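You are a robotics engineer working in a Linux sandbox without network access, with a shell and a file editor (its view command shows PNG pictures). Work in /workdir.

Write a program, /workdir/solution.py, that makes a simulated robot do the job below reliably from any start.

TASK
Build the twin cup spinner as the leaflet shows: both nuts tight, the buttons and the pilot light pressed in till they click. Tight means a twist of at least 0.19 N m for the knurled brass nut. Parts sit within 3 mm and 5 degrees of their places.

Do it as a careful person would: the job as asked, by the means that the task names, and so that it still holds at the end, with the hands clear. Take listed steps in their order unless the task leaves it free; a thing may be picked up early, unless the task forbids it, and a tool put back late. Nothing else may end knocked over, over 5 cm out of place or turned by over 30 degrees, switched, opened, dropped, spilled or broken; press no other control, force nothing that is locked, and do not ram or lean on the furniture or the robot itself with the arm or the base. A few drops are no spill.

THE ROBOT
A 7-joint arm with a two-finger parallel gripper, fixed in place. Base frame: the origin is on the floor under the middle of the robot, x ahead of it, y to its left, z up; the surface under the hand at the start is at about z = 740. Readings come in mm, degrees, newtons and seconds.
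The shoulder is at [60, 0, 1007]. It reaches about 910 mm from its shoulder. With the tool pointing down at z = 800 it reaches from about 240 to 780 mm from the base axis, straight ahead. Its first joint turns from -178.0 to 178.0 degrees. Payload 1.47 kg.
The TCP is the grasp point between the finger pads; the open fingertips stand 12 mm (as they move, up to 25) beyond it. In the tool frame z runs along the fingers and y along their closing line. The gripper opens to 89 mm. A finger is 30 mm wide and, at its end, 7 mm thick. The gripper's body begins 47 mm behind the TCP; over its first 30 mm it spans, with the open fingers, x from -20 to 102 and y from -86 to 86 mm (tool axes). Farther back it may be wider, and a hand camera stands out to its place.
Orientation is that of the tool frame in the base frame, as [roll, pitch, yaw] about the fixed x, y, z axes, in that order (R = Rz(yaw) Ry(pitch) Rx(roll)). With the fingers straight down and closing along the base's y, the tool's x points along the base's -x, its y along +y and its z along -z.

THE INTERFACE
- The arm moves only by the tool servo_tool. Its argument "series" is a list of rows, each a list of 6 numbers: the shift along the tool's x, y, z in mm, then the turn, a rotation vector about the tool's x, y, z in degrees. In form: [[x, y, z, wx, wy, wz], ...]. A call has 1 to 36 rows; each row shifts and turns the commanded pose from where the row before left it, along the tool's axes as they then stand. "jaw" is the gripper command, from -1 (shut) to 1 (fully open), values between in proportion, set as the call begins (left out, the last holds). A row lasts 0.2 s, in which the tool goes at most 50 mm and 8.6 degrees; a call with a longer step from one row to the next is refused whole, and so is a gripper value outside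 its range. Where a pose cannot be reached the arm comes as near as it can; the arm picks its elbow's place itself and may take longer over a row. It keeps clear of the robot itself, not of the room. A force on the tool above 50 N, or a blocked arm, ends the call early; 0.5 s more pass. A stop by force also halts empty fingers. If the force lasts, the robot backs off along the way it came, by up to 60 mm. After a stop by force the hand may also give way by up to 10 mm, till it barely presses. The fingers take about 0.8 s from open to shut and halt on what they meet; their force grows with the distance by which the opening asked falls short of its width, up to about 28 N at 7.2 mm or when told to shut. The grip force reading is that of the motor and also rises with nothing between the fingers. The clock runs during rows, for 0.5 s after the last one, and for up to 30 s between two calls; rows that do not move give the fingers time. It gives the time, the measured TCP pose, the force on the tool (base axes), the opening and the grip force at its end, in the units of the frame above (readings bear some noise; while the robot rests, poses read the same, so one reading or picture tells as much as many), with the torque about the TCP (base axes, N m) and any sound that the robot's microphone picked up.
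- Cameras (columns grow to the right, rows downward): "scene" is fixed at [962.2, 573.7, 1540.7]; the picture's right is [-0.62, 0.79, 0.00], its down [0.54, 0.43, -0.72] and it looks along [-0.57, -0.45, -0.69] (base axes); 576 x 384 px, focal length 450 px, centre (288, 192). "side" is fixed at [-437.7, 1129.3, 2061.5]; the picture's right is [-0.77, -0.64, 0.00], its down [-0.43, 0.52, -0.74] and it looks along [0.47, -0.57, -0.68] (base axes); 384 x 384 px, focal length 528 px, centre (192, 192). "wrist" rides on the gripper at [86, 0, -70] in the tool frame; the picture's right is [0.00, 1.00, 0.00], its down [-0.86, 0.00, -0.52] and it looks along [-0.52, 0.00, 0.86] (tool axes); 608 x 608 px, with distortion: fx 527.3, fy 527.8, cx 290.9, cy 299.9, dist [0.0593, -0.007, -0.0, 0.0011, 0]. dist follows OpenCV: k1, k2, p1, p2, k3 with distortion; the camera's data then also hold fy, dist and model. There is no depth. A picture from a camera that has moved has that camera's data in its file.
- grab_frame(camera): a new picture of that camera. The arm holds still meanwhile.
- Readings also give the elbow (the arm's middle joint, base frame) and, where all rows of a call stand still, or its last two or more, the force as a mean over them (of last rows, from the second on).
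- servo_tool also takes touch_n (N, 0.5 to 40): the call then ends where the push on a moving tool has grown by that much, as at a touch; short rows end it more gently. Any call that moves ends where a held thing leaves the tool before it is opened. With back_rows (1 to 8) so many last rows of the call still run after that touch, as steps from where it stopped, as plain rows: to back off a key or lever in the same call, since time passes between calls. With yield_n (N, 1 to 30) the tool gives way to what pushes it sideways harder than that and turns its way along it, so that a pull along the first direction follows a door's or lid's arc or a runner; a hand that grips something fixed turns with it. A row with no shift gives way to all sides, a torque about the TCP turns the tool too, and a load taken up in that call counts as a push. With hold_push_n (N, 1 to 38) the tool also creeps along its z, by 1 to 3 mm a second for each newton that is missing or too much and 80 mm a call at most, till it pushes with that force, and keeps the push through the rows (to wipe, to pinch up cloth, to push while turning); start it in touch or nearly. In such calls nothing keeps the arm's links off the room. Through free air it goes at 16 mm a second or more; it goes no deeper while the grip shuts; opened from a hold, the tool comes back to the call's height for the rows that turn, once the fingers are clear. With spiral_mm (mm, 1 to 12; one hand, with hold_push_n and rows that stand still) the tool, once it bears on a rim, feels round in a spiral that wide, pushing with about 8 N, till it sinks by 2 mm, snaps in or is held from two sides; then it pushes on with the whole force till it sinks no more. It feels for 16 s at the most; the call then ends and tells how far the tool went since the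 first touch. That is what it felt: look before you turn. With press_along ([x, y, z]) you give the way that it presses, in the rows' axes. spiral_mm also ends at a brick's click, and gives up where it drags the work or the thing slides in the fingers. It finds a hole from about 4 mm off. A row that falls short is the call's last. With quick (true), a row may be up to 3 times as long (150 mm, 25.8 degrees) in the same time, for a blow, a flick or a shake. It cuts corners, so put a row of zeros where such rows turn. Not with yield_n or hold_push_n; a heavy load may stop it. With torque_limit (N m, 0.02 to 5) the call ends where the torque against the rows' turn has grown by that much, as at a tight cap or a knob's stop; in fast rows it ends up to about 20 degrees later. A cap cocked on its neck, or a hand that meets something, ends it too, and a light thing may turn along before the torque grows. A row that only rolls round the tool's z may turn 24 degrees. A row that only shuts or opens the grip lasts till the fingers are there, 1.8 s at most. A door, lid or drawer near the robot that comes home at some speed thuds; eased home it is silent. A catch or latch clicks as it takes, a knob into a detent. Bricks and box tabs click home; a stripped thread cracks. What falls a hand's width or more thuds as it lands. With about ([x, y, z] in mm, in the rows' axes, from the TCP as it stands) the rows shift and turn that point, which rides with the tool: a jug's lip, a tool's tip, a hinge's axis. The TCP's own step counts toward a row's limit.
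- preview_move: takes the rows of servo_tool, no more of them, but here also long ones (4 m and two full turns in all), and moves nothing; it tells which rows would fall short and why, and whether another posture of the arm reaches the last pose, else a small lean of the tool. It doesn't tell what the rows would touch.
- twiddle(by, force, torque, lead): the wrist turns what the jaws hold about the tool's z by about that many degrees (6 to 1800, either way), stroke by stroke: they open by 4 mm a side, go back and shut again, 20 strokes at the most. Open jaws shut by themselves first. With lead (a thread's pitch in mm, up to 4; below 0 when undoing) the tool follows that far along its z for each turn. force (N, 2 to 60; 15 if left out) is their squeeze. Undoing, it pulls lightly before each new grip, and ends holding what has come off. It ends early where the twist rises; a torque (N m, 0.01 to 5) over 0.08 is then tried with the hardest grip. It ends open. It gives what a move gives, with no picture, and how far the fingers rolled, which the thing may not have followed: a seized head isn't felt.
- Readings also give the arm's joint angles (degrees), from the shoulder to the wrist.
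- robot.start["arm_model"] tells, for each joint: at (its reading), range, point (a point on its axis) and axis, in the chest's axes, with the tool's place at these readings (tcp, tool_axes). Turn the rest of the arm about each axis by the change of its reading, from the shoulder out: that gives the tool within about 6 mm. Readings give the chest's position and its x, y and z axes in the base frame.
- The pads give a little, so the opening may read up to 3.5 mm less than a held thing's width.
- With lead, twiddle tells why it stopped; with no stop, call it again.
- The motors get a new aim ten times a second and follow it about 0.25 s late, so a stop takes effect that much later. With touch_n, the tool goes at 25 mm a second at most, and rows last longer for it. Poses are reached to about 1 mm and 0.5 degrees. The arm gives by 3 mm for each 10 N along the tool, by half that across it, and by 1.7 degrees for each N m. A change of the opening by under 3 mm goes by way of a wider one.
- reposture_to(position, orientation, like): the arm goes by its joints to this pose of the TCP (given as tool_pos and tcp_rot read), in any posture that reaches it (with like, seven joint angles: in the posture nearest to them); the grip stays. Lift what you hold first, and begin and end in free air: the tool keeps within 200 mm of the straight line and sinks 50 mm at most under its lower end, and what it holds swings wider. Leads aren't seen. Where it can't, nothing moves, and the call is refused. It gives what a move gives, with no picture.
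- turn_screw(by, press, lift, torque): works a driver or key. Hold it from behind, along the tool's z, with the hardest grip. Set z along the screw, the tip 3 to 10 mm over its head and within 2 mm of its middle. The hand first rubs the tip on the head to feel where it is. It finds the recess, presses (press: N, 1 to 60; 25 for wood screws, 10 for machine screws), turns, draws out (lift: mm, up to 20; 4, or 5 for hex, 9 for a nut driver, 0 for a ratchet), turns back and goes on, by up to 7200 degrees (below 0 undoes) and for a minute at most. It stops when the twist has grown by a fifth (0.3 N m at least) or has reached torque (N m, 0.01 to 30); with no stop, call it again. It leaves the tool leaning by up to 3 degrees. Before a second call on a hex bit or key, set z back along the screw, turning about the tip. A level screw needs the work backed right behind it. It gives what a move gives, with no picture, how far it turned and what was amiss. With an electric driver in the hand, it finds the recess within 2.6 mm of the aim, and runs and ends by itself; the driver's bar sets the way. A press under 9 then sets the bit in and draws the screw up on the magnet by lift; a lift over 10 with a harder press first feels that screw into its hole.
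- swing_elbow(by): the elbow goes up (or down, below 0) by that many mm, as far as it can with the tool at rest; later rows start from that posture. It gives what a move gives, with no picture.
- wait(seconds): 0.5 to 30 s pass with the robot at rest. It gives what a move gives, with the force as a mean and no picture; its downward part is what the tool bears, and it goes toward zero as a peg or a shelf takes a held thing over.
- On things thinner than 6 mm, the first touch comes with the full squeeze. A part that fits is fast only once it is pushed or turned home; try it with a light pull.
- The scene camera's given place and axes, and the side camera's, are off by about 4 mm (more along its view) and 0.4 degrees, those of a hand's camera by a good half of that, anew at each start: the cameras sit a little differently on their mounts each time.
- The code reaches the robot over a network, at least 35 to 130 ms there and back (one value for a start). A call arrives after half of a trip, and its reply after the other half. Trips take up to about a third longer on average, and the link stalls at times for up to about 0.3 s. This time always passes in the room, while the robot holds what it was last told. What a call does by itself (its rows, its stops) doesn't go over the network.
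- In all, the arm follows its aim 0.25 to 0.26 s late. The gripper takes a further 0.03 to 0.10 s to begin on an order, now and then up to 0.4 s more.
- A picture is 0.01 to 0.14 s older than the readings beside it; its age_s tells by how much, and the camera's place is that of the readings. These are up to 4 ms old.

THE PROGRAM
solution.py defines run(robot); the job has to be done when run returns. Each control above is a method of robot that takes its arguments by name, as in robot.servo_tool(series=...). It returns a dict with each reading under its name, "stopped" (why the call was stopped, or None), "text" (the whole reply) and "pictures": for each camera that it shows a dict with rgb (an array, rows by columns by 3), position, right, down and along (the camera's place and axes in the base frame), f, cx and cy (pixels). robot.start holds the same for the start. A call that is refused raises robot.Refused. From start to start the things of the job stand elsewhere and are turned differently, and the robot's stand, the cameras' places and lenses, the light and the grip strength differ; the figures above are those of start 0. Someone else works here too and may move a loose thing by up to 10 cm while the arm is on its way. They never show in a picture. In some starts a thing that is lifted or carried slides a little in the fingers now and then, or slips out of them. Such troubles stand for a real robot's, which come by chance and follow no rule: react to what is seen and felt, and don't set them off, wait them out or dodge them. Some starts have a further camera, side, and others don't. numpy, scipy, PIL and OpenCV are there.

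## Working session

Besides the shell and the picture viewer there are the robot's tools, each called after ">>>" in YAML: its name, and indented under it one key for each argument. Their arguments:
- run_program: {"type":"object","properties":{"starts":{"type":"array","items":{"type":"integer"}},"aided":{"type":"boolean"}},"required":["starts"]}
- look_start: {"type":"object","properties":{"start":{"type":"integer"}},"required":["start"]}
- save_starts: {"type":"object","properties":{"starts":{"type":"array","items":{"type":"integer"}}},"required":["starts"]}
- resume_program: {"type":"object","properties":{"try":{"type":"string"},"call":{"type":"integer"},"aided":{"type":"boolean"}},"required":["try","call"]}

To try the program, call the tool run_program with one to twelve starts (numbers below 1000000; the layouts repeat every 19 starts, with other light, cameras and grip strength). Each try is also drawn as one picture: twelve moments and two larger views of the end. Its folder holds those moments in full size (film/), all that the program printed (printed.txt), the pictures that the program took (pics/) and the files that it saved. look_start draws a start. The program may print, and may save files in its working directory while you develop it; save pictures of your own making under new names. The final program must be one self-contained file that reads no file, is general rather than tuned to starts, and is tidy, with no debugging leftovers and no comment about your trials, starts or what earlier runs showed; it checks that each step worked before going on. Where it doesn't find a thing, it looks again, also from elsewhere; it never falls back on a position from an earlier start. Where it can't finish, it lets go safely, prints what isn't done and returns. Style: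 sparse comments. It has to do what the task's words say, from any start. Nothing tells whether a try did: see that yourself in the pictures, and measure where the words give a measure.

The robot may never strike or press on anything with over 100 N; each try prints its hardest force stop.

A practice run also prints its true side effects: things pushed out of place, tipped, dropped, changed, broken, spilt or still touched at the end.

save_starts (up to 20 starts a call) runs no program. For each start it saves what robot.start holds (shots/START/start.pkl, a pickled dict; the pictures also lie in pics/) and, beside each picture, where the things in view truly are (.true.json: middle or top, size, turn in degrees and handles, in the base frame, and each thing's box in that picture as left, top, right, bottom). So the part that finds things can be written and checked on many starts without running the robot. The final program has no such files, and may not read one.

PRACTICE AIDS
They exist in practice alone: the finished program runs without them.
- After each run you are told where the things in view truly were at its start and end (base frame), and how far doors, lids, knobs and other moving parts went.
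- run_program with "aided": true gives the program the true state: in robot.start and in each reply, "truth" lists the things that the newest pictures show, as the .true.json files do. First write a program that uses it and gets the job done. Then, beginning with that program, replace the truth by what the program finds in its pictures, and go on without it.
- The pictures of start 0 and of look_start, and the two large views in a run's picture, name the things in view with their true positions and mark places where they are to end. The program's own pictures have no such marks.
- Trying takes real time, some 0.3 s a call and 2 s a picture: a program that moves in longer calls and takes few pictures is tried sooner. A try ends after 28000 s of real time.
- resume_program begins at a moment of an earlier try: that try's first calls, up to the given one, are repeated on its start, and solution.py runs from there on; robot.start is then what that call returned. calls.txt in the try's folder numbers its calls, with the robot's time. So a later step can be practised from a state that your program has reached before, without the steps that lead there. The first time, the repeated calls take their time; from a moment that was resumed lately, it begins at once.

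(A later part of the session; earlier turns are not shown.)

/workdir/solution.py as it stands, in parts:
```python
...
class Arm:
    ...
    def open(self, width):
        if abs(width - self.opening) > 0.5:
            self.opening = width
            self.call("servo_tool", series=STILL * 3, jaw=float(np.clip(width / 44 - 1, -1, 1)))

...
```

```bash
cd /workdir && cat src/i_job.py
```

```text
# ---------------------------------------------------------------- the job

TWISTS = (0.28, 0.28, 0.28, 0.27, 0.25, 0.22)  # in N m, for the rounds on a nut; a weak grip slips before the higher ones
FAILURES = (Trouble, ArithmeticError, ValueError)  # a fit can break down on a poor picture
FIXTURES = [(PLATE, np.eye(4)), (FURNITURE, np.eye(4))]
SURVEY = [(-140, 0), (-140, -210), (-140, -420), (70, -420), (-40, -310), (70, -200),
          (70, 210), (150, 350), (70, 450), (-40, 520), (-140, 420), (-40, 320), (-140, 210)]
OUTSKIRTS = [(-140, 600), (170, 560), (230, 250), (120, 60), (0, -60), (220, -420), (-40, -540)]


class Part:
    """T is None while the part is lost; near is where it was last."""

    def __init__(self, kind):
        self.kind, self.T, self.near = kind, None, None

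    @property
    def precarious(self):
        """Whether it lies aslant at the table's edge, from where it may creep off."""
        return (self.T is not None and gap(self.kind.levelled(self.T), self.T)[1] > 15
                and not on_table(apply(self.T, self.kind.shape.cloud), 5).all())

    def lose(self):
        self.T, self.near = None, self.T[:3, 3]


class Job:
    def __init__(self, robot):
        self.arm, self.places = Arm(robot), leaflet()
        self.parts = [Part(place.kind) for place in self.places]
        self.ground = Relief().plus(FIXTURES + [(RACKS, np.eye(4))])
        self.held = self.grasp = self.handled = None
        self.mirages, self.shunned, self.latest = [], [], np.eye(4)

    @property
    def loose(self):
        built = [place.part for place in self.places]
        return [part for part in self.parts if part not in built and part is not self.held]

    @property
    def undone(self):
        return [place for place in self.places if place.part is None]

    @property
    def load(self):
        return [apply(self.grasp, self.held.kind.shape.cloud[::2])] if self.held else []

    def things(self, *but):
        return [(part.kind.shape, part.T) for part in self.parts
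                if part.T is not None and part not in but and part is not self.held]

    def planner(self, *but):
        return Planner(self.arm, self.ground.plus(self.things(*but)), self.shunned)

    def overhead(self):
        """A planner that also keeps clear of parts not yet found; a fallen one may stand on end."""
        fallen = [1.6 * part.kind.shape.radius for part in self.parts if part.T is None and part.near is not None]
        return Planner(self.arm, Relief(np.maximum(self.ground.plus(self.things()).z, 110)), self.shunned, max(fallen, default=0))

    def withdraw(self):
        """Feels its way up and toward the middle of the arm's reach."""
        arm = self.arm
        outward = (arm.aim[:3, 3] - arm.shoulder) * (1, 1, 0)
        shift = np.clip(500 - norm(outward), -130, 130) * unit(outward) + max(0, 300 - arm.aim[2, 3]) * Z
        LOG("withdraw", SHOW(arm.aim), arm.reading["joint angles"])
        arm.touch(shifted(arm.aim, shift), 8, 5)

    def travel(self, goal, planner=None):
        planner = planner or self.planner()
        try:
            first, legs = planner.way(goal, self.load)
        except Trouble:
            self.withdraw()
            first, legs = planner.way(goal, self.load)
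        self.arm.move(first, 35)
        for leg in legs:
            self.arm.pursue(leg)
        self.arm.move(goal, 30)

    def look(self, planner, target, *wishes):
        self.latest = planner.viewpoint(np.array(target, float), *wishes)
        self.travel(self.latest, planner)
        self.arm.open(88)
        return self.arm.picture()

    # -------------------------------------------------------- finding things

    def find_plate(self):
        arm, camera = self.arm, self.arm.camera
        plate = Kind("plate", PLATE, SAME, [Z], [])
        arm.move(shifted(arm.aim, max(0, 1130 - arm.aim[2, 3]) * Z), 30)
        first = heading(arm.measured[:3, 3])
        for side in (0, -30, 30, -60, 60, -15, 15, -45, 45, -90, 90):
            camera.work = pose(R=turn(Z, first + side)) @ pose((560, 0, 740 - TABLE))
            try:
                arm.reposture(arm.solve([pose((-38, 0, 370), turn(Y, -31) @ FLIP)])[0][0])
            except Trouble:
                continue
            view = arm.picture()
            fits = [fit(PLATE, T, [view], (9, 9, 9, 0.01, 0.01, 4), (10, 6, 3))
                    for T in Search(plate, [view], []).by_top(view, Z)]
            for T in best([(agreement(PLATE, T, [view]), T) for T in fits], 1):
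                LOG("plate", side, agreement(PLATE, T, [view]), view.shows(apply(T, PLATE.edge)).mean())
                if agreement(PLATE, T, [view]) > 0.35 and view.shows(apply(T, PLATE.edge)).mean() > 0.6:
                    camera.work = camera.work @ T
                    return view
        raise Trouble("the plate was not found")

    def calibrate(self, views, overhead):
        """Finds the work frame and the camera's mount from the plate, seen from all sides."""
        camera = self.arm.camera
        for y, distance in ((0, 400), (90, 300), (-40, 300), (90, 300), (-40, 300), (90, 300), (0, 340)):
            views.append(self.look(overhead, (0, y, 20), (distance, distance + 50), (25, 45), views))
        camera.work = camera.work @ fit(PLATE, np.eye(4), views, (8, 8, 8, 0.01, 0.01, 2), (16, 10, 5, 3), mount_slack=(4, 0.6))
        board = np.array([(x, y, 0.0) for x in range(-190, -115, 5) for y in range(-400, 400, 5)])
        logs = np.log(4 + np.vstack([view.colours(view.project(board))[view.shows(board)] for view in views]))
        wood = np.exp(np.median(logs - logs[:, 1:2], 0) + np.median(logs[:, 1])) - 4
        camera.gain = (WOOD / wood).astype(np.float32)

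    def survey(self):
        camera, overhead = self.arm.camera, self.overhead()
        views = [self.find_plate()]
        self.calibrate(views, overhead)
        views += [self.look(overhead, (x, y, 0), (400, 360), (0, 7)) for x, y in SURVEY]
        self.spot(views, 0.3)
        camera.work = camera.work @ fit(PLATE, np.eye(4), views, (2, 2, 2, 0.01, 0.01, 1), (3, 2, 2),
                                        self.things(), mount_slack=(2, 0.3))
        if any(part.T is None for part in self.parts):
            self.spot(views + self.sweep(), 0.22)

    def sweep(self):
        overhead = self.overhead()
        return [self.look(overhead, (x, y, 0), (340, 380), (10, 22)) for x, y in SURVEY + OUTSKIRTS]

    def search(self, kind, views, *but):
        return Search(kind, views, FIXTURES + self.things(*but))

    def spot(self, views, least):
        """Seeks the loose parts that are lost, or that these pictures no longer show where they were."""
        for part in self.loose:
            if part.T is not None:
                search = self.search(part.kind, views, part)
                if search.exposed(part.T) and search.rating(search.refined(part.T)) < 0.2:
                    part.lose()
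        for kind in (hood, foam_arm, pan, button, pilot, post, tube, motor, nut, roller):
            lost = [part for part in self.loose if part.kind is kind and part.T is None]
            found = self.search(kind, views).run(len(lost)) if lost else []
            LOG("spot", kind.name, [(round(score, 2), T[:3, 3].round().tolist()) for score, T in found], skip=not lost)
            found = [(score * 0.7 ** sum(other is kind and norm(at - T[:3, 3]) < 15 for other, at in self.mirages), T)
                     for score, T in found]
            for part, T in zip(lost, best([row for row in found if row[0] > least], len(lost))):
                part.T = T

    def absent(self, part, views):
        """Whether the pictures show the spot where a part was, but not the part."""
        shape, others = part.kind.shape, FIXTURES + self.things(part)
        views = [view for view in views if view.shows(apply(part.T, shape.edge[::5]), others).mean() > 0.25]
        return bool(views) and agreement(shape, part.T, views, others, 8) < 0.06

    def seek(self, part):
        """Looks again for a lost part, first around where it was and then everywhere."""
        overhead, views = self.overhead(), []
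        if part.near is not None:
            for slants in ((0, 7), (18, 26), (18, 26), (18, 26)):
                views.append(self.look(overhead, part.near * (1, 1, 0), (380, 340), slants, views))
            self.spot(views, 0.36)
        if part.T is None:
            self.spot(views + self.sweep(), 0.18)
        if part.T is None:
            raise Trouble(f"a {part.kind.name} was not found")

    def inspect(self, part):
        """Finds the part's exact pose in close pictures, which it returns."""
        kind = part.kind
        for least in (0.38, 0.33, 0.28):
            if part.T is None:
                self.seek(part)
            planner, target, broadside = self.planner(), part.T[:3, 3], part.T[:3, 0] * (kind is hood)
            distances = 175 + 1.3 * kind.shape.radius + np.array([0, 45, 100])
            views = [self.look(planner, target, distances + 30, (10, 24), (), kind.shape.radius)]
            while len(views) < 5:
                views.append(self.look(planner, target, distances, (38, 52), views, kind.shape.radius, broadside))
                T, score, lead = self.search(kind, views, part).settle(part.T)
                LOG("inspect", kind.name, SHOW(T), score, lead, views=views, T=T, T0=part.T, others=self.things(part), kind=kind.name)
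                if score < 0.6 * least or (lead > (25 if kind is hood else 6.5) and score > least):
                    break
            if score > least:
                part.T = T
                return views
            self.mirages.append((kind, target))
            part.lose()
        raise Trouble(f"a {kind.name} could not be made out")

    def check_seat(self, part, place, views):
        shape, others = part.kind.close_up, FIXTURES + self.things(part)
        T = fit(shape, place.goal, views, (2, 2, 1, 1.5, 1.5, 3), (8, 4, 2), others)
        LOG("placed", part.kind.name, (T - place.T)[:3, 3], part.kind.apart(T, place.T), agreement(shape, T, views, others, 3),
            views=views, T=T, others=self.things(part), kind=part.kind.name)
        if agreement(shape, T, views, others, 3) < 0.4 or not place.holds(T):
            raise Trouble(f"the {part.kind.name} does not show in its place")
        part.T = T

    def look_over(self, target):
        """Pictures of the build from all sides; the work frame follows the plate if its board has slid."""
        camera, overhead, others, views = self.arm.camera, self.overhead(), self.things(), []
        for slants in ((40, 52), (40, 52), (40, 52), (10, 24)):
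            views.append(self.look(overhead, target, (300, 350), slants, views))
        T = fit(PLATE, np.eye(4), views, (6, 6, 0.01, 0.01, 0.01, 2), (16, 10, 5, 3, 2), others)
        LOG("board", SHOW(T), agreement(PLATE, T, views, others), agreement(PLATE, np.eye(4), views, others))
        if agreement(PLATE, T, views, others) > 1.12 * agreement(PLATE, np.eye(4), views, others):
            camera.work = camera.work @ T
        return views

    def audit(self):
        """Looks over the parts that only lie in their places, and marks those that have left them as undone."""
        views = self.look_over((0, -30, 35))
        for place in [place for place in self.places if place.part and place.kind in (post, roller, pan, foam_arm)]:
            search = self.search(place.kind, views, place.part)
            T = fit(place.kind.shape, place.goal, views, (2, 2, 1, 1.5, 1.5, 3), (8, 4, 2), search.others)
            score = agreement(place.kind.shape, T, views, search.others, 3)
            LOG("audit", place.kind.name, (T - place.T)[:3, 3], place.kind.apart(T, place.T), score, search.exposed(place.T),
                views=views, T=T, others=self.things(place.part), kind=place.kind.name)
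            if search.exposed(place.T) and (score < 0.15 or score > 0.4 and not place.holds(T)):
                place.part = None

    # -------------------------------------------------------- handling

    def take(self, part, move, views):
        arm, shape, others = self.arm, part.kind.close_up, FIXTURES + self.things(part)
        part.T, self.latest = move.start, move.start @ move.grip.T
        LOG("plan", part.kind.name, move.final, SHOW(self.latest), SHOW(move.target @ move.grip.T), move.grip.width, move.opening, move.grip.cost)
        arm.open(move.opening)
        self.travel(self.latest @ pose(-STANDOFF * Z))
        view = arm.picture()
        T = fit(shape, part.T, [view] + views, (1, 1, 1, 0.2, 0.2, 2), (5, 2), others)
        LOG("pregrasp", SHOW(inv(part.T) @ T), agreement(shape, T, [view], others, 4), views=[view], T=T, kind=part.kind.name)
        if agreement(shape, T, [view], others, 4) < 0.2 and view.shows(apply(T, shape.edge), others).mean() > 0.3:
            raise Trouble(f"the {part.kind.name} has moved")
        part.T, goal = T, T @ move.grip.T
        if arm.touch(goal, 6, 5) and gap(arm.tool, goal)[0] > 1.5:
            raise Trouble(f"the fingers met something beside the {part.kind.name}")
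        arm.open(0)
        LOG("closed", arm.width, move.grip.width, SHOW(inv(goal) @ arm.tool), arm.reading["ft_force"])
        if not (arm.holding and -4.5 < arm.width - move.grip.width < 2):
            arm.open(max(move.opening, arm.width + 6))
            raise Trouble(f"the fingers missed the {part.kind.name}")
        self.held = self.handled = part
        self.grasp = shifted(inv(move.grip.T), (inv(arm.tool) @ goal)[:3, 3] * (1, 0, 1))
        if arm.touch(shifted(arm.aim, 26 * Z), 18, 5):
            raise Trouble(f"the {part.kind.name} is caught")
        if gap(move.start, move.target)[0] > 150 or not on_table(T[:3, 3], 70):
            arm.move(self.planner().inland(self.load), 25)
            LOG("inland", (arm.aim - goal)[:2, 3])
        self.check_grasp()

    def check_grasp(self):
        view, kind = self.arm.picture(), self.held.kind
        grasp, score = in_fingers(kind, self.grasp, view)
        LOG("inhand", SHOW(grasp @ inv(self.grasp))[3:], (grasp - self.grasp)[:3, 3], score, self.arm.width,
            views=[view], T=view.tool @ grasp, T0=view.tool @ self.grasp, kind=kind.name)
        if not self.arm.holding or score < 0.2:
            raise Trouble(f"the {kind.name} is not in the fingers as it was")
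        self.grasp = grasp

    def bring(self, target, entry):
        """Carries the part to just over its target; returns the tool pose that sets it there."""
        arm, kind = self.arm, self.held.kind
        self.latest = target @ inv(self.grasp)
        self.travel(shifted(self.latest, (entry + 18) * Z))
        self.check_grasp()
        tool = target @ inv(self.grasp)
        if arm.touch(shifted(tool, (entry + 3) * Z), 6, 4):
            raise Trouble(f"the {kind.name} met something on its way")
        foot = np.r_[target[:2, 3], apply(target, kind.shape.cloud)[:, 2].min()]
        arm.home_in(shifted(tool, (entry + 3) * Z), apply(inv(tool), foot))
        return tool

    def lower(self, tool):
        """Lowers the part till it bears on something."""
        arm, near = self.arm, shifted(tool, 22 * Z)
        if arm.height_over(tool) > 35:
            if arm.touch(near, 5, 2.5):
                return
            arm.home_in(near, np.zeros(3))
        arm.touch(shifted(tool, -5 * Z), 6)
        LOG("lower", (arm.tool - tool)[:3, 3], arm.reading["ft_force"], arm.reading["stopped"] is not None)

    def ease_in(self, tool, seat, spiral):
        """Lowers the part, leans on it where it catches and feels round if it stays caught; tells whether it had to."""
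        arm, groped = self.arm, False
        for _ in range(3):
            self.lower(tool)
            caught = max(seat, arm.height_over(tool) - 2.5)
            if arm.height_over(tool) > caught:
                arm.bear_down()
                LOG("leant", (arm.tool - tool)[:3, 3], TEXT(arm.reading))
            if arm.height_over(tool) > caught:
                groped = True
                arm.bear_down(spiral_mm=spiral)
                LOG("spiral", (arm.tool - tool)[:3, 3], TEXT(arm.reading))
            if not seat < arm.height_over(tool) < caught:
                break
        return groped

    def let_go(self):
        arm, part = self.arm, self.held
        opening = self.planner().jaws(arm.tool, arm.width, -1.5)[1] or arm.width + 6
        part.T, self.held = arm.tool @ self.grasp, None
        arm.open(opening)
        arm.move(arm.aim @ pose(-STANDOFF * Z), 10)

    def set_down(self, target):
        self.lower(self.bring(target, 2))
        self.let_go()

    def insert(self, target, place):
        """Sets the part into its place and returns pictures of it there."""
        arm, kind, groped = self.arm, place.kind, False
        proud = PROUD.get(kind, 0)
        seat = proud + max(2.2, place.entry / 30)
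        for spiral in (2, 3, 4):
            tool = self.bring(target, place.entry)
            groped |= self.ease_in(tool, seat, spiral)
            *aside, height = (arm.tool - tool)[:3, 3]
            if norm(aside) < 4 and proud - 3 < height <= seat:
                self.let_go()
                return [arm.picture()] + (self.look_over((0, 50, 50)) if groped else [])
            arm.touch(shifted(arm.aim, (tool[2, 3] + place.entry + 10 - arm.aim[2, 3]) * Z), 18, 4)
        raise Trouble(f"the {kind.name} did not go in")

    def push(self, part, stroke):
        arm = self.arm
        self.latest = stroke[0]
        arm.open(0)
        self.travel(shifted(stroke[0], STANDOFF * Z))
        if arm.touch(stroke[0], 6, 5) or arm.touch(stroke[1], 12, 5):
            raise Trouble(f"the {part.kind.name} could not be pushed")
        arm.move(between(*stroke, 1 - 8 / gap(*stroke)[0]), 5)
        arm.move(shifted(arm.aim, STANDOFF * Z), 10)

    def over(self, place, height, opening, edge=0):
        """Brings the hand over a fastener, leaning only if it is far; returns the pose with the fingertips at this height."""
        arm, point = self.arm, np.r_[place.goal[:2, 3], height]
        outward = pose(point, turn(Z, heading(point - arm.shoulder)))
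        tool = outward @ pose(fingertip(opening) * Z, FLIP)
        if not arm.solve([shifted(tool, 40 * Z)])[1][0]:
            tool = outward @ pose(R=turn(Y, -15) @ FLIP) @ pose((edge, 0, -fingertip(opening)))
        arm.open(opening)
        self.travel(shifted(tool, 35 * Z))
        arm.move(shifted(tool, 17 * Z))
        arm.home_in(shifted(tool, 17 * Z), apply(inv(tool), point))
        return tool

    def twiddle(self, twist):
        stopped = self.arm.feel("twiddle", by=1800, torque=twist, lead=1)
        LOG("twiddle", self.arm.tool[:3, 3], self.arm.reading["joint angles"][2], TEXT(self.arm.reading))
        return "torque asked for" in (stopped or "")

    def wind(self, twist):
        """Turns a nut by strokes about the vertical, which a leaning hand can also make, till two in a row stall."""
        arm, middle, stalls = self.arm, self.arm.aim, 0
        for _ in range(12):
            back = np.linspace(heading((arm.aim @ inv(middle))[:3, 0]), 48, 9)
            arm.open(34)
            arm.follow([pose(middle[:3, 3], turn(Z, a) @ middle[:3, :3]) for a in back], 28)
            arm.open(0)
            stalls = stalls + 1 if arm.twist(96, twist) else 0
            LOG("wind", _, arm.tool[:3, 3], TEXT(arm.reading))
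            if stalls == 2:
                return True
        return False

    def tighten(self, part, place):
        """Runs a nut down in rounds, with the hand set anew for each, till the twist is reached."""
        arm, seat, height = self.arm, place.T[2, 3], part.T[2, 3]
        for k, twist in enumerate(TWISTS):
            self.latest = tool = self.over(place, max(seat, height - 2 - 2.5 * k), 36, 6.5)
            arm.touch(tool, 6, 3)
            arm.open(0)
            LOG("nut", (arm.tool - tool)[:3, 3], arm.width, arm.reading["ft_force"])
            if abs(arm.width - 24) > 3:
                raise Trouble("the fingers missed the nut")
            tight = self.twiddle(twist) if tool[2, 2] < -0.99 and k < 3 else self.wind(twist)
            part.T = place.T
            arm.open(38)
            arm.move(shifted(arm.aim, 35 * Z), 10)
            if tight:
                self.check_seat(part, place, self.look_over((0, 50, 50)))
                if part.T[2, 3] < seat + 0.8:
                    return
        raise Trouble("the nut did not come tight")

    def press(self, part, place):
        """Presses on the cap with shut fingers till it clicks."""
        arm = self.arm
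        tool = self.over(place, place.T[2, 3] + 10, 0, 14)
        for force in (16, 24, 34):
            if "snap" not in arm.heard:
                arm.move(shifted(tool, 10 * Z), 5)
                arm.touch(shifted(tool, -14 * Z), force)
                LOG("press", force, (arm.tool - tool)[:3, 3], TEXT(arm.reading))
        arm.move(shifted(tool, 40 * Z), 10)
        if "snap" not in arm.heard:
            raise Trouble(f"the {part.kind.name} did not click")
        part.T = place.goal

    # -------------------------------------------------------- the steps

    def neighbours(self, part, place):
        return best([(other.kind.shape.radius - min(gap(other.T, part.T)[0], gap(other.T, place.T)[0]), other)
                     for other in self.loose if other is not part and other.T is not None], 4)

    def clear_away(self, part):
        views = self.inspect(part)
        move = self.planner(part).transfer(part.kind, part.T)
        if move is None:
            return self.shove(part, None)
        self.take(part, move, views)
        self.set_down(move.target)

    def shove(self, part, place):
        """Pushes a part that cannot be taken to where it can."""
        planner = self.planner(part)
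        shoves = planner.shoves(part.kind, part.T)
        if not shoves:
            raise Trouble(f"there is no way to take the {part.kind.name}")
        ends = ((np.linalg.matrix_power(moved @ inv(part.T), times) @ part.T, (stroke, moved))
                for times in (1, 2, 3) for stroke, moved in shoves)
        helpful = (shove for T, shove in ends if planner.vacant(part.kind, T) and planner.transfer(part.kind, T, place))
        stroke, moved = next(helpful, shoves[0])
        LOG("shove", SHOW(stroke[0]), SHOW(stroke[1]), SHOW(moved))
        self.push(part, stroke)
        part.T = moved

    def fetch(self, part, place, views):
        """Makes one move toward having the part in its place; returns pictures if that was the last move."""
        for other in self.loose:
            if other.T is not None and self.absent(other, views):
                LOG("absent", other.kind.name, SHOW(other.T))
                other.lose()
                return self.seek(other)
        kind, neighbours = part.kind, self.neighbours(part, place)
        for other in neighbours:
            if Relief().plus([(other.kind.shape, other.T)]).grown(2).room(apply(place.goal, kind.shape.cloud)) < 0:
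                return self.clear_away(other)
        move = self.planner(part).transfer(kind, part.T, place)
        if move is None:
            for others in [[other] for other in neighbours] + [neighbours[:2], neighbours]:
                if others and self.planner(part, *others).transfer(kind, part.T, place):
                    return self.clear_away(others[0])
            return self.shove(part, place)
        self.take(part, move, views)
        return self.insert(move.target, place) if move.final else self.set_down(move.target)

    def build(self, place):
        part = min((part for part in self.loose if part.kind is place.kind),
                   key=lambda part: 1e4 if part.T is None else gap(part.T, place.T)[0])
        if place.tries == 1:
            self.arm.heard = ""
        views = self.inspect(part)
        if not place.holds(part.T):
            views = self.fetch(part, place, views)
            if not views:
                return
            if place.kind not in PROUD:
                self.check_seat(part, place, views)
        if place.kind is nut:
            self.tighten(part, place)
        elif place.kind in PROUD and "snap" not in self.arm.heard:
            self.press(part, place)
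        place.part = part

    def free_hand(self):
        """Puts back what the fingers still hold and draws them away."""
        arm, part = self.arm, self.held
        arm.call("wait", seconds=1)
        for again in range(3):
            with contextlib.suppress(Trouble):
                if part and arm.holding:
                    if again:
                        self.withdraw()
                    self.travel(shifted(self.planner().haven(part.kind, part.T, self.grasp) @ inv(self.grasp), 30 * Z))
                break
        if part and arm.holding:
            with contextlib.suppress(Trouble):
                arm.touch(shifted(arm.aim, (TABLE - arm.aim[2, 3]) * Z), 5, 2)
            return self.let_go()
        if part:
            part.T, self.held = arm.tool @ self.grasp, None
            part.lose()
        if arm.holding and not arm.opening:
            arm.open(arm.width + 10)
        if arm.tool[2, 3] < 170:
            arm.touch(arm.aim @ pose(-STANDOFF * Z), 15, 5)

    def recover(self):
        """Frees the hand, finds the part that it had and looks over the build."""
        part, self.handled = self.handled, None
        with contextlib.suppress(*FAILURES):
            self.free_hand()
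        if part in self.loose:
            with contextlib.suppress(*FAILURES):
                self.inspect(part)
        with contextlib.suppress(*FAILURES):
            self.audit()

    @contextlib.contextmanager
    def attempt(self):
        try:
            yield
        except FAILURES as trouble:
            print(f"Trying again: {trouble}")
            LOG("TROUBLE", trouble)
            self.shunned.append(self.latest)
            self.recover()

    def work(self):
        self.survey()
        for part in self.parts * 3:
            if part.precarious:
                with self.attempt():
                    self.clear_away(part)
        while self.undone:
            place = self.undone[0]
            place.tries += 1
            if place.tries > 16:
                raise Trouble(f"the {place.kind.name} could not be built in")
            with self.attempt():
                self.build(place)
                if not self.undone:
                    self.audit()


def run(robot):
    job = Job(robot)
    try:
        job.work()
    except FAILURES as trouble:
        print(f"Giving up: {trouble}")
        job.recover()
    if job.undone:
        print("Not done:", ", ".join(place.kind.name for place in job.undone))
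    else:
        print("The spinner is built.")
```

```bash
cd /workdir && python3 - <<'E'
import ast,re,collections
src=open('solution.py').read(); t=ast.parse(src)
names=collections.Counter(re.findall(r'[A-Za-z_]\w*',src))
for n in ast.walk(t):
    if isinstance(n,(ast.FunctionDef,ast.ClassDef)) and names[n.name]<2 and not n.name.startswith('__'): print('unused def',n.name)
for n in t.body:
    if isinstance(n,ast.Assign):
        for x in ast.walk(n.targets[0]):
            if isinstance(x,ast.Name) and names[x.id]<2: print('unused global',x.id)
    if isinstance(n,(ast.Import,ast.ImportFrom)):
        for a in n.names:
            if names[a.asname or a.name]<2: print('unused import',a.name)
for f in ast.walk(t):
    if isinstance(f,ast.FunctionDef):
        st={x.id for x in ast.walk(f) if isinstance(x,ast.Name) and isinstance(x.ctx,ast.Store)}|{a.arg for a in f.args.args}
        ld={x.id for x in ast.walk(f) if isinstance(x,ast.Name) and isinstance(x.ctx,ast.Load)}
        u=st-ld-{'_','self'}
        if u: print(f.name,u)
print(re.findall(r'\n{4,}',src).__len__())
E
grep -n '#' solution.py | head -70; sed -n 1,40p solution.py
```

```text
0
17:# ---------------------------------------------------------------- geometry
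90:# ---------------------------------------------------------------- shapes
246:# ---------------------------------------------------------------- models
247:# The work frame lies on the board under the plate, with x away from the robot and y toward the motors.
285:# Polished brass mirrors the colours around it, so close up a nut is known by its outline alone.
330:# ---------------------------------------------------------------- pictures
332:# stuff: hue, half its range, least chroma
573:# ---------------------------------------------------------------- kinds of parts
580:MAKESHIFT = 120  # grips of this cost only serve to bring a part to a better spot
702:# How far a fastener stands over its seat before it is tightened or pressed.
747:# ---------------------------------------------------------------- the arm
1004:# ---------------------------------------------------------------- the bench
1262:# ---------------------------------------------------------------- planning
1266:# Fingertip poses for pushing a thing at the origin along x: upright, leaning past a wall, and raking from afar.
1517:# ---------------------------------------------------------------- the job
1519:TWISTS = (0.28, 0.28, 0.28, 0.27, 0.25, 0.22)  # in N m, for the rounds on a nut; a weak grip slips before the higher ones
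1520:FAILURES = (Trouble, ArithmeticError, ValueError)  # a fit can break down on a poor picture
1601:    # -------------------------------------------------------- finding things
1733:    # -------------------------------------------------------- handling
1901:    # -------------------------------------------------------- the steps
"""Builds the twin cup spinner. Lengths are in mm, poses are 4 x 4 matrices."""
import collections
import contextlib
import functools
import itertools

import cv2
import numpy as np
from scipy.fft import fft2, fftfreq, ifft2
from scipy.optimize import least_squares
from scipy.spatial.transform import Rotation

X, Y, Z = np.eye(3)
norm = np.linalg.norm


# ---------------------------------------------------------------- geometry

def unit(v):
    v = np.asarray(v, float)
    return v / np.maximum(norm(v, axis=-1, keepdims=True), 1e-9)


def turn(axis, degrees):
    return Rotation.from_rotvec(unit(axis) * np.radians(degrees)).as_matrix()


def pose(p=(0, 0, 0), R=None):
    T = np.eye(4)
    T[:3, 3] = p
    if R is not None:
        T[:3, :3] = R
    return T


def inv(T):
    return pose(-T[:3, :3].T @ T[:3, 3], T[:3, :3].T)


def apply(T, points):
```

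```bash
cd /workdir && cat src/e_kinds.py src/f_kin.py
```

```text
# ---------------------------------------------------------------- kinds of parts

SPIN = [turn(Z, a) for a in range(0, 360, 15)]
SAME, HALF, QUARTERS, FLIP = SPIN[:1], SPIN[::12], SPIN[::6], turn(X, 180)
SPIN_AND_FLIP = SPIN + [FLIP @ S for S in SPIN]

STANDOFF = 50
MAKESHIFT = 120  # grips of this cost only serve to bring a part to a better spot

Grip = collections.namedtuple("Grip", "T width cost")


def grips(centres, axes, width, depths, offsets=(0,), cost=0.0):
    """Ways to take a part across an axis; depths are those of the fingertips past the centre, the best first."""
    return [Grip(pose(centre, frame_yz(axis, turn(axis, pitch) @ (-X if abs(axis[2]) > 0.1 else -Z)))
                 @ pose((offset, 0, depth - fingertip(width))), width, cost + 5 * k + abs(offset))
            for centre, axis, pitch, (k, depth), offset
            in itertools.product(centres, axes, range(0, 360, 15), enumerate(depths), offsets)]


def bezel_grips(height, width):
    return (grips([(0, 0, height)], [Y], width, (3.8, 5.5), (0, -5, 5, -9, 9))
            + grips([(0, 0, height)], [Y], width, (2, 0.5), (0, -5, 5, -9, 9, -12, 12), cost=MAKESHIFT)
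            + grips([(0, 0, -0.6)], [Z, -Z], 21, (5, 2, -1), (0, -9, 9), cost=MAKESHIFT))


@functools.lru_cache(None)
def swept(width, play):
    """Points of the fingers as they come in open and shut on a part."""
    return np.vstack([fingers(width).cloud, fingers(width + play // 2).edge, fingers(width + play).cloud]
                     + [fingers(width + play).edge - back * Z for back in (12, 30, STANDOFF)])


@functools.lru_cache(None)
def palm_swept(width=None):
    """Points of the palm as it comes in: of its rough hull, or of its true shape at an opening."""
    palm = PALM if width is None else slim_palm(width)
    return np.vstack([palm.cloud, palm.edge - STANDOFF * Z])


class Kind:
    """turns leave a part the same and lookalikes nearly so; rests point up once it has settled from up to tilt degrees."""

    def __init__(self, name, shape, turns, rests, grips, marks=(), lookalikes=(), flat_top=False, tilt=0, close_up=None):
        self.name, self.shape, self.turns, self.rests, self.all_grips = name, shape, np.array(turns), unit(rests), grips
        self.marks, self.lookalikes, self.flat_top, self.close_up = marks, lookalikes, flat_top, close_up or shape
        self.tilts = [turn(Y, a) for a in sorted(range(-tilt, tilt + 1, 15), key=abs)]
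        self.round = len(turns) >= len(SPIN)

    def grips(self):
        def clear(grip):
            points = apply(grip.T, swept(round(grip.width) + 2, 16))
            return (PALM.distance(apply(inv(grip.T), self.shape.edge)).min() > 3
                    and self.shape.distance(points[norm(points, axis=1) < self.shape.radius + 9]).min() > 0.3)
        return list(filter(clear, self.all_grips))

    def attitudes(self):
        if self.round or self.shape.radius > 100:
            ups = [turn(Y, a) @ Z for a in range(0, 181, 30)]
        else:
            ups = [unit(up) for up in itertools.product((0, 1, -1), repeat=3) if any(up)]
        distinct = {}
        for R in (S @ swing(up, Z) for up in ups for S in SPIN):
            distinct.setdefault(min(map(tuple, np.round(R @ self.turns + 1e-4, 2).reshape(-1, 9).tolist())), R)
        return list(distinct.values())

    def nearest(self, T, goal):
        """The pose that equals T by symmetry and is turned most like the goal."""
        R = T[:3, :3] @ self.turns
        R = R[(R * goal[:3, :3]).sum((1, 2)).argmax()]
        return pose(T[:3, 3], swing(goal[:3, 2], R[:, 2]) @ goal[:3, :3] if self.round else R)

    def levelled(self, T):
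        """The pose tipped onto the nearest side that the part can rest on."""
        up = max((self.rests @ self.turns).reshape(-1, 3), key=lambda up: T[2, :3] @ up)
        return pose(T[:3, 3], swing(T[:3, :3] @ up, Z) @ T[:3, :3])

    def apart(self, T, goal):
        R = self.nearest(T, goal)[:3, :3] @ goal[:3, :3].T
        return norm(T[:3, 3] - goal[:3, 3]), np.degrees(norm(rotvec(R)))


motor = Kind("motor", MOTOR, SAME, [Z, Y, -Y, X, -Z],
             grips([(-12, 0, 15)], [Y, -Y], 46, (12, 7, 3), (0, -6, 6))
             + grips([(-12, 0, 0), (-12, 0, -15)], [Y, -Y], 46, (8, 4), cost=20)
             + grips([(-12, 18 * a, 21 * b) for a in SIDES for b in SIDES], [X, -X], 20, (9, 6, 3), cost=60)
             + grips([(-12, y, 0) for y in (-12, 0, 12)], [Z, -Z], 52, (8, 3), cost=60)
             + grips([(-30, 0, 4)], [turn(X, a) @ Y for a in range(0, 360, 30)], 27, (5,), (-10, 10), cost=MAKESHIFT),
             marks=("brass", "black"), lookalikes=[turn(X, a) for a in (90, 180, 270)])
tube = Kind("spacer tube", TUBE, SPIN_AND_FLIP, [Z, X],
            grips([(0, 0, 36)], [Y], 14, (12, 8, 4.5), (0, -6, 6, -12, 12))
            + grips([(0, 0, z) for z in (0, 18, 36)], [Y], 14, (5, 1), cost=MAKESHIFT),
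            flat_top=True)
hood = Kind("hood", HOOD, SAME, [Z, -Z, Y, -Y, -X, X],
            grips([(0, 0, 36)], [X, -X], 53, (14, 8), (0, -20, 20))
            + grips([(0, y, 36 * s) for y in (-45, 0, 45) for s in SIDES], [X, -X], 53, (14,), cost=40)
            + grips([(0, 80 * a, 30 * b) for a in SIDES for b in SIDES], [X, -X], 53, (22, 14), cost=MAKESHIFT)
            + grips([(0, 98.5 * s, -45) for s in SIDES], [Y, -Y], 3, (13,), cost=MAKESHIFT)
            + grips([(0, 98.5 * s, -49) for s in SIDES], [Y, -Y], 3, (15,), (-7, 7), cost=MAKESHIFT + 15)
            + grips([(0, 98.5 * s, -49) for s in SIDES], [Y, -Y], 3, (17.5,), (-12.5, 12.5), cost=MAKESHIFT + 40),
            flat_top=True, lookalikes=[turn(Z, 180), FLIP, turn(Y, 180)])
nut = Kind("nut", NUT, SPIN, [Z, X, -Z],
           grips([(0, 0, 2)], [Y], 25.2, (5.5, 3.5), (0, -5, 5, -10, 10))
           + grips([(0, 0, 0)], [Z, -Z], 14, (7, 4, 0), (0, -8, 8), cost=10)
           + grips([(0, 0, 2)], [Y], 25.2, (3.5, 1), (0, -5, 5, -10, 10, -13, 13), cost=MAKESHIFT),
           marks=("brass",), lookalikes=[FLIP], flat_top=True, tilt=30, close_up=PLAIN_NUT)
button = Kind("button", BUTTON, SPIN, [Z, X, -Z], bezel_grips(0.8, 21), marks=("red", "black"), tilt=15)
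pilot = Kind("pilot light", PILOT, SPIN, [Z, X, -Z], bezel_grips(1.2, 17), marks=("green", "black"), tilt=15)
post = Kind("roller post", POST, HALF, [Z, X, Y, -Z],
            grips([(0, 0, 9)], [X], 10, (12, 7)) + grips([(0, 0, 10)], [Y], 42, (12, 7, 3), (0, -12, 12), cost=8)
            + grips([(0, 0, -10)], [Y], 42, (7, 3), (0, -12, 12), cost=20)
            + grips([(0, 0, -9), (0, 10, 0)], [X, -X], 10, (12, 7), cost=20),
            flat_top=True, lookalikes=[turn(X, a) for a in (90, 180, 270)])
roller = Kind("roller", ROLLER, SPIN_AND_FLIP, [X, Z],
              grips([(0, 0, 0)], [Z], 26.8, (7, 4), (0, -7, 7)) + grips([(0, 0, 0)], [Z], 26.8, (0,), (0, -12, 12), cost=40)
              + grips([(0, 0, 9.7)], [Y], 18, (4, 2), (0, -9, 9), cost=MAKESHIFT),
              marks=("yellow",), tilt=30)
pan = Kind("drip pan", PAN, HALF, [Z, -Z, X],
           grips([(0, 0, 2)], [Y], 54, (3.3, 1), (0, -10, 10)) + grips([(0, 0, 2)], [X], 80, (3.3,), (0, -12, 12), cost=60)
           + grips([(28, 0, 0), (-28, 0, 0)], [Y], 54, (4, 1), (0, -10, 10), cost=40),
           marks=("pink",), lookalikes=[FLIP], flat_top=True, tilt=60)
foam_arm = Kind("foam arm", FOAM_ARM, QUARTERS, [X],
                grips([(0, 0, -38)], [S @ Y for S in SPIN[:6]], 21.8, (8, 5))
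                + grips([(0, 0, 56)], [S @ Y for S in SPIN[:6]], 47.6, (10,), cost=40)
                + grips([(0, 0, 0)], [S @ Y for S in SPIN[:6]], 21.8, (8, 4), cost=40),
                marks=("orange",), lookalikes=[turn(Z, a) for a in (30, 60)])

# How far a fastener stands over its seat before it is tightened or pressed.
PROUD = {nut: 6.0, button: 1.2, pilot: 1.2}


class Place:
    """Where a part belongs; it is guided over the last entry mm, by the part at another place if it has a host."""

    def __init__(self, kind, at, R, entry, host=None):
        self.kind, self.T, self.entry, self.host = kind, pose(at, R), entry, host
        self.part, self.tries = None, 0

    def holds(self, T):
        """Whether a part at T sits here; a fastener may still stand proud."""
        proud = np.clip(T[2, 3] - self.T[2, 3], 0, PROUD.get(self.kind, 0))
        distance, twist = self.kind.apart(shifted(T, -proud * Z), self.T)
        return distance < 2.6 and twist < (10 if self.kind in PROUD else 4.5)

    @property
    def goal(self):
        if self.host is None or self.host.part is None:
            return self.T
        host = self.host.kind.nearest(self.host.part.T, self.host.T)
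        mate = apply(self.T, (0, 0, -92)) if self.kind is foam_arm else self.T[:3, 3]
        moved = (apply(host @ inv(self.host.T), mate) - mate) * (1, 1, 0)
        yaw = heading((host[:3, :3] @ self.host.T[:3, :3].T)[:, 0]) if self.kind is roller else 0
        return pose(self.T[:3, 3] + moved, turn(Z, yaw) @ self.T[:3, :3])


def leaflet():
    upright, across, lying = np.eye(3), turn(Z, -90), turn(X, 90)
    motors = [Place(motor, (-42 * s, 106, 62), across, 13) for s in SIDES]
    cover = Place(hood, (0, 124, 55), across, 112)
    posts = [Place(post, (-42 * s, -12, 29), across, 14) for s in SIDES]
    return [*motors,
            *(Place(tube, (-84 * s, 124, 53), upright, 112) for s in SIDES),
            cover,
            *(Place(nut, (-84 * s, 124, 111), upright, 14) for s in SIDES),
            Place(pilot, (0, 124, 107.1), upright, 8, cover),
            *(Place(button, (-38 * s, 124, 107.6), upright, 8, cover) for s in SIDES),
            *posts,
            *(Place(roller, (host.T[0, 3] - 11 * s, -12, 47.5), lying, 13, host) for host in posts for s in SIDES),
            *(Place(pan, (-42 * s, -86, 14), across, 5) for s in SIDES),
            *(Place(foam_arm, (host.T[0, 3], -16.7, 64), lying, 13, host) for host in motors)]


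# ---------------------------------------------------------------- the arm

STRAIGHT_ELBOW = 23


class Kinematics:
    def __init__(self, start):
        model = start["arm_model"]
        chest = pose(start["chest position"], np.array(start["chest axes"], float).T)
        self.at = np.radians(model["at"])
        self.low, self.high = np.radians(model["range"]).T
        self.points = apply(chest, model["point"])
        self.axes = unit(np.array(model["axis"]) @ chest[:3, :3].T)
        axes = np.array(model["tool_axes"], float)
        self.tool = chest @ pose(model["tcp"], frame_yz(axes[1], axes[2]))

    def forward(self, q):
        """Tool poses, joint points and joint axes for rows of joint angles."""
        n = len(q)
        R, p = np.tile(np.eye(3), (n, 1, 1)), np.zeros((n, 3))
        points, axes = np.zeros((n, 7, 3)), np.zeros((n, 7, 3))
        for j, (point, axis) in enumerate(zip(self.points, self.axes)):
            points[:, j], axes[:, j] = R @ point + p, R @ axis
            K = np.cross(np.eye(3), axis)
            a = (q[:, j] - self.at[j])[:, None, None]
            R = R @ (np.eye(3) + np.sin(a) * K + (1 - np.cos(a)) * (K @ K))
            p = points[:, j] - R @ point
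        T = np.tile(np.eye(4), (n, 1, 1))
        T[:, :3, :3], T[:, :3, 3] = R, p
        return T @ self.tool, points, axes

    def elbow_up(self, goals):
        wrist = goals[:, :3, 3] - 245 * goals[:, :3, 2] - self.points[0]
        q = np.tile(np.radians([0.0, 10, 0, 105, 0, 65, 0]), (len(goals), 1))
        q[:, 0] = np.arctan2(wrist[:, 1], wrist[:, 0])
        D = self.forward(q)[0][:, :3, :3].transpose(0, 2, 1) @ goals[:, :3, :3]
        q[:, 6] = np.arctan2(D[:, 1, 0] - D[:, 0, 1], D[:, 0, 0] + D[:, 1, 1])
        return q

    def solve(self, goals, seed=None, spare=4):
        """Joint angles for tool poses, and which of the poses are reached with some degrees to spare."""
        goals = np.array(goals, float).reshape(-1, 4, 4)
        q = self.elbow_up(goals) if seed is None else np.array(np.broadcast_to(seed, (len(goals), 7)))
        low, high = self.low + np.radians(spare), self.high - np.radians(spare)
        low[3], high[3] = np.radians(STRAIGHT_ELBOW + 2 * spare), self.high[3] - np.radians(spare / 4)
        ease = np.array([1, 1, 0.35, 1, 1, 1, 1])
        for _ in range(22):
            T, points, axes = self.forward(q)
            miss = np.hstack([(goals[:, :3, 3] - T[:, :3, 3]) / 300,
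                              rotvec(goals[:, :3, :3] @ T[:, :3, :3].transpose(0, 2, 1))])
            if np.abs(miss).max() < 5e-4:
                break
            J = np.concatenate([np.cross(axes, T[:, None, :3, 3] - points) / 300, axes], 2) * ease[:, None]
            step = (J @ np.linalg.solve(J.transpose(0, 2, 1) @ J + 1e-3 * np.eye(6), miss[..., None]))[..., 0] * ease
            step *= np.minimum(1, 0.5 / np.maximum(np.abs(step).max(1, keepdims=True), 1e-9))
            q = np.clip(q + step, low, high)
        wrist = points[:, 5] - self.points[0]
        off_body = norm(wrist[:, :2], axis=1) > 160 + 70 * ramp(wrist[:, 2], 10, -40)
        return q, off_body & (np.abs(miss).max(1) < 4e-3) & (np.abs(q[:, 2]) < np.radians(60))

    def strain(self, q):
        """Grows as joints near their limits, the elbow or the wrist straightens or the arm turns back toward the mast."""
        spare = np.degrees(np.minimum(q - self.low, self.high - q))
        shoulder, _, _, elbow, _, wrist, roll = np.degrees(q)
        return np.maximum(0, [*(14 - spare), (50 - elbow) / 2, 20 - wrist, (shoulder - 90) / 2, abs(roll) / 25]).sum()

    def underside(self, q):
        """Points on the lower side of the forearm and the wrist."""
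        T, points, _ = self.forward(q)
        chain = np.concatenate([np.linspace(points[:, 3], points[:, 5], 8, axis=1),
                                np.linspace(points[:, 5], T[:, :3, 3] - 180 * T[:, :3, 2], 3, axis=1)], 1)
        around = 62 * unit([d for d in itertools.product((-1, 0, 1), (-1, 0, 1), (-1, 0)) if any(d)])
        return (chain[:, :, None] + around).reshape(len(q), -1, 3)


STILL = [[0.0] * 6]


class Trouble(Exception):
    """A step went wrong and may be tried anew."""


class Refusal(Trouble):
    """The robot did not take a call."""


def between(a, b, share):
    spin = Rotation.from_rotvec(share * rotvec(b[:3, :3] @ a[:3, :3].T)).as_matrix()
    return pose(a[:3, 3] + share * (b[:3, 3] - a[:3, 3]), spin @ a[:3, :3])


def gap(a, b):
    return norm(b[:3, 3] - a[:3, 3]), np.degrees(norm(rotvec(b[:3, :3] @ a[:3, :3].T)))


def paced(path, step):
    """One pose for each row along a path, easing in and out."""
    lengths = [max(d / step, a / min(8.0, step / 3.5), 1e-6) for d, a in map(gap, path, path[1:])]
    ends, marks = np.r_[0, np.cumsum(lengths)], [0.0]
    while marks[-1] < ends[-1]:
        marks.append(marks[-1] + min(1, 0.25 + 0.5 * np.sqrt(min(marks[-1], ends[-1] - marks[-1]))))
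    places = np.interp(np.array(marks[1:]) * ends[-1] / marks[-1], ends, np.arange(len(path))) - 1e-9
    return [between(path[int(at)], path[int(at) + 1], at % 1) for at in places]


def as_rows(poses):
    steps = [inv(a) @ b for a, b in zip(poses, poses[1:])]
    return [[*D[:3, 3].tolist(), *np.degrees(rotvec(D[:3, :3])).tolist()] for D in steps]


class Arm:
    """The robot, moved by poses of the work frame."""

    def __init__(self, robot):
        self.robot, self.reading = robot, robot.start
        self.kinematics = Kinematics(robot.start)
        self.camera = Camera(robot.start["pictures"]["wrist"], self.measured)
        self.commanded = self.measured
        self.opening = 88.0
        self.heard = ""

    @property
    def measured(self):
        return pose(self.reading["tool_pos"], Rotation.from_euler("xyz", self.reading["tcp_rot"], degrees=True).as_matrix())

    @property
    def tool(self):
        return inv(self.camera.work) @ self.measured

    @property
    def aim(self):
        return inv(self.camera.work) @ self.commanded

    @property
    def shoulder(self):
        return apply(inv(self.camera.work), self.kinematics.points[0])

    @property
    def joints(self):
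        return np.radians(self.reading["joint angles"])

    @property
    def width(self):
        return self.reading["width"]

    @property
    def holding(self):
        return self.width > 1.2

    def height_over(self, T):
        return self.tool[2, 3] - T[2, 3]

    def solve(self, poses, **options):
        return self.kinematics.solve(self.camera.work @ np.array(poses), **options)

    def poses(self, q):
        return inv(self.camera.work) @ self.kinematics.forward(q)[0]

    def underside(self, q):
        return apply(inv(self.camera.work), self.kinematics.underside(q))

    def ask(self, control, **arguments):
        try:
            return getattr(self.robot, control)(**arguments)
        except self.robot.Refused as refusal:
            raise Refusal(f"{control} was refused: {refusal}")

    def can_follow(self, path):
        return "fall short" not in self.ask("preview_move", series=as_rows([self.aim, *path]))["text"]

    def call(self, control, **arguments):
        self.reading = self.ask(control, **arguments)
        self.heard += self.reading["text"]
        return self.reading["stopped"]

    def feel(self, control, **arguments):
        """A call in which the robot finds its own way."""
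        stopped = self.call(control, **arguments)
        self.commanded = self.measured
        return stopped

    def follow(self, path, step, **options):
        poses = [self.commanded] + [self.camera.work @ T for T in paced([self.aim, *path], step)]
        for first in range(0, len(poses) - 1, 36):
            some = poses[first:first + 37]
            stopped = self.call("servo_tool", series=as_rows(some), **options)
            self.commanded = some[-1]
            if stopped and "as was asked" in stopped:
                way = unit(some[-1][:3, 3] - some[0][:3, 3])
                self.commanded = shifted(some[-1], way * (way @ (self.measured[:3, 3] - some[-1][:3, 3])))
                return True
            if stopped or gap(self.commanded, self.measured)[0] > 15:
                self.commanded = self.measured
                raise Trouble(stopped or "the arm fell short")
        return False

    def move(self, goal, step=20):
        if max(gap(self.aim, goal)) > 0.01:
            self.follow([goal], step)

    def home_in(self, goal, point):
        """Nudges the hand till a point that rides with it stands over its goal; the joints move in small steps."""
        for k in range(8):
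            miss = (apply(goal, point) - apply(self.tool, point)) * (1, 1, 0)
            if norm(miss) < 0.25 + 0.03 * k:
                break
            ahead = (apply(self.aim, point) - apply(goal, point)) * (1, 1, 0)
            lean = pose(point, turn(turn(Z, 137 * k) @ X, 0.12 * min(k, 1))) @ pose(-point)
            self.move(shifted(goal @ lean, 0.6 * (ahead + miss)))

    def touch(self, goal, force, step=1.0):
        """Goes straight toward the goal; tells whether it met something."""
        return self.follow([goal], step, touch_n=force)

    def bear_down(self, **options):
        self.feel("servo_tool", series=STILL * 10, hold_push_n=6, press_along=(-self.measured[2, :3]).tolist(), **options)

    def twist(self, degrees, limit):
        """Turns the hand clockwise about the vertical; tells whether the twist against it rose to the limit."""
        down = -self.commanded[2, :3]
        stopped = self.call("servo_tool", series=[[0, 0, 0, *(4 * down).tolist()]] * (degrees // 4), torque_limit=limit)
        self.commanded = self.measured if stopped else self.commanded @ pose(R=turn(down, degrees))
        if stopped and "torque grew" not in stopped:
            raise Trouble(stopped)
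        return bool(stopped)

    def open(self, width):
        if abs(width - self.opening) > 0.5:
            self.opening = width
            self.call("servo_tool", series=STILL * 3, jaw=float(np.clip(width / 44 - 1, -1, 1)))

    def reposture(self, q):
        T = self.kinematics.forward(q[None])[0][0]
        self.call("reposture_to", position=T[:3, 3].tolist(), like=np.degrees(q).tolist(),
                  orientation=Rotation.from_matrix(T[:3, :3]).as_euler("xyz", degrees=True).tolist())
        self.commanded = T
        if self.reading["stopped"]:
            self.commanded = self.measured
            raise Trouble(self.reading["stopped"])

    def pursue(self, leg):
        """Goes through rows of joint angles: at once, else by halves, and at last by the tool's path."""
        try:
            self.reposture(leg[-1])
        except Refusal:
            LOG("refused", self.reading["joint angles"], np.degrees(leg[-1]).round(), len(leg))
            if not self.can_follow(self.poses(leg)):
                raise
            if len(leg) <= 3:
                return self.follow(self.poses(leg), 25)
            for half in np.array_split(leg, 2):
                self.pursue(half)

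    def picture(self):
        self.call("wait", seconds=0.5)
        return View(self.robot.grab_frame(camera="wrist")["pictures"]["wrist"], self.camera, self.measured, self.width)
```

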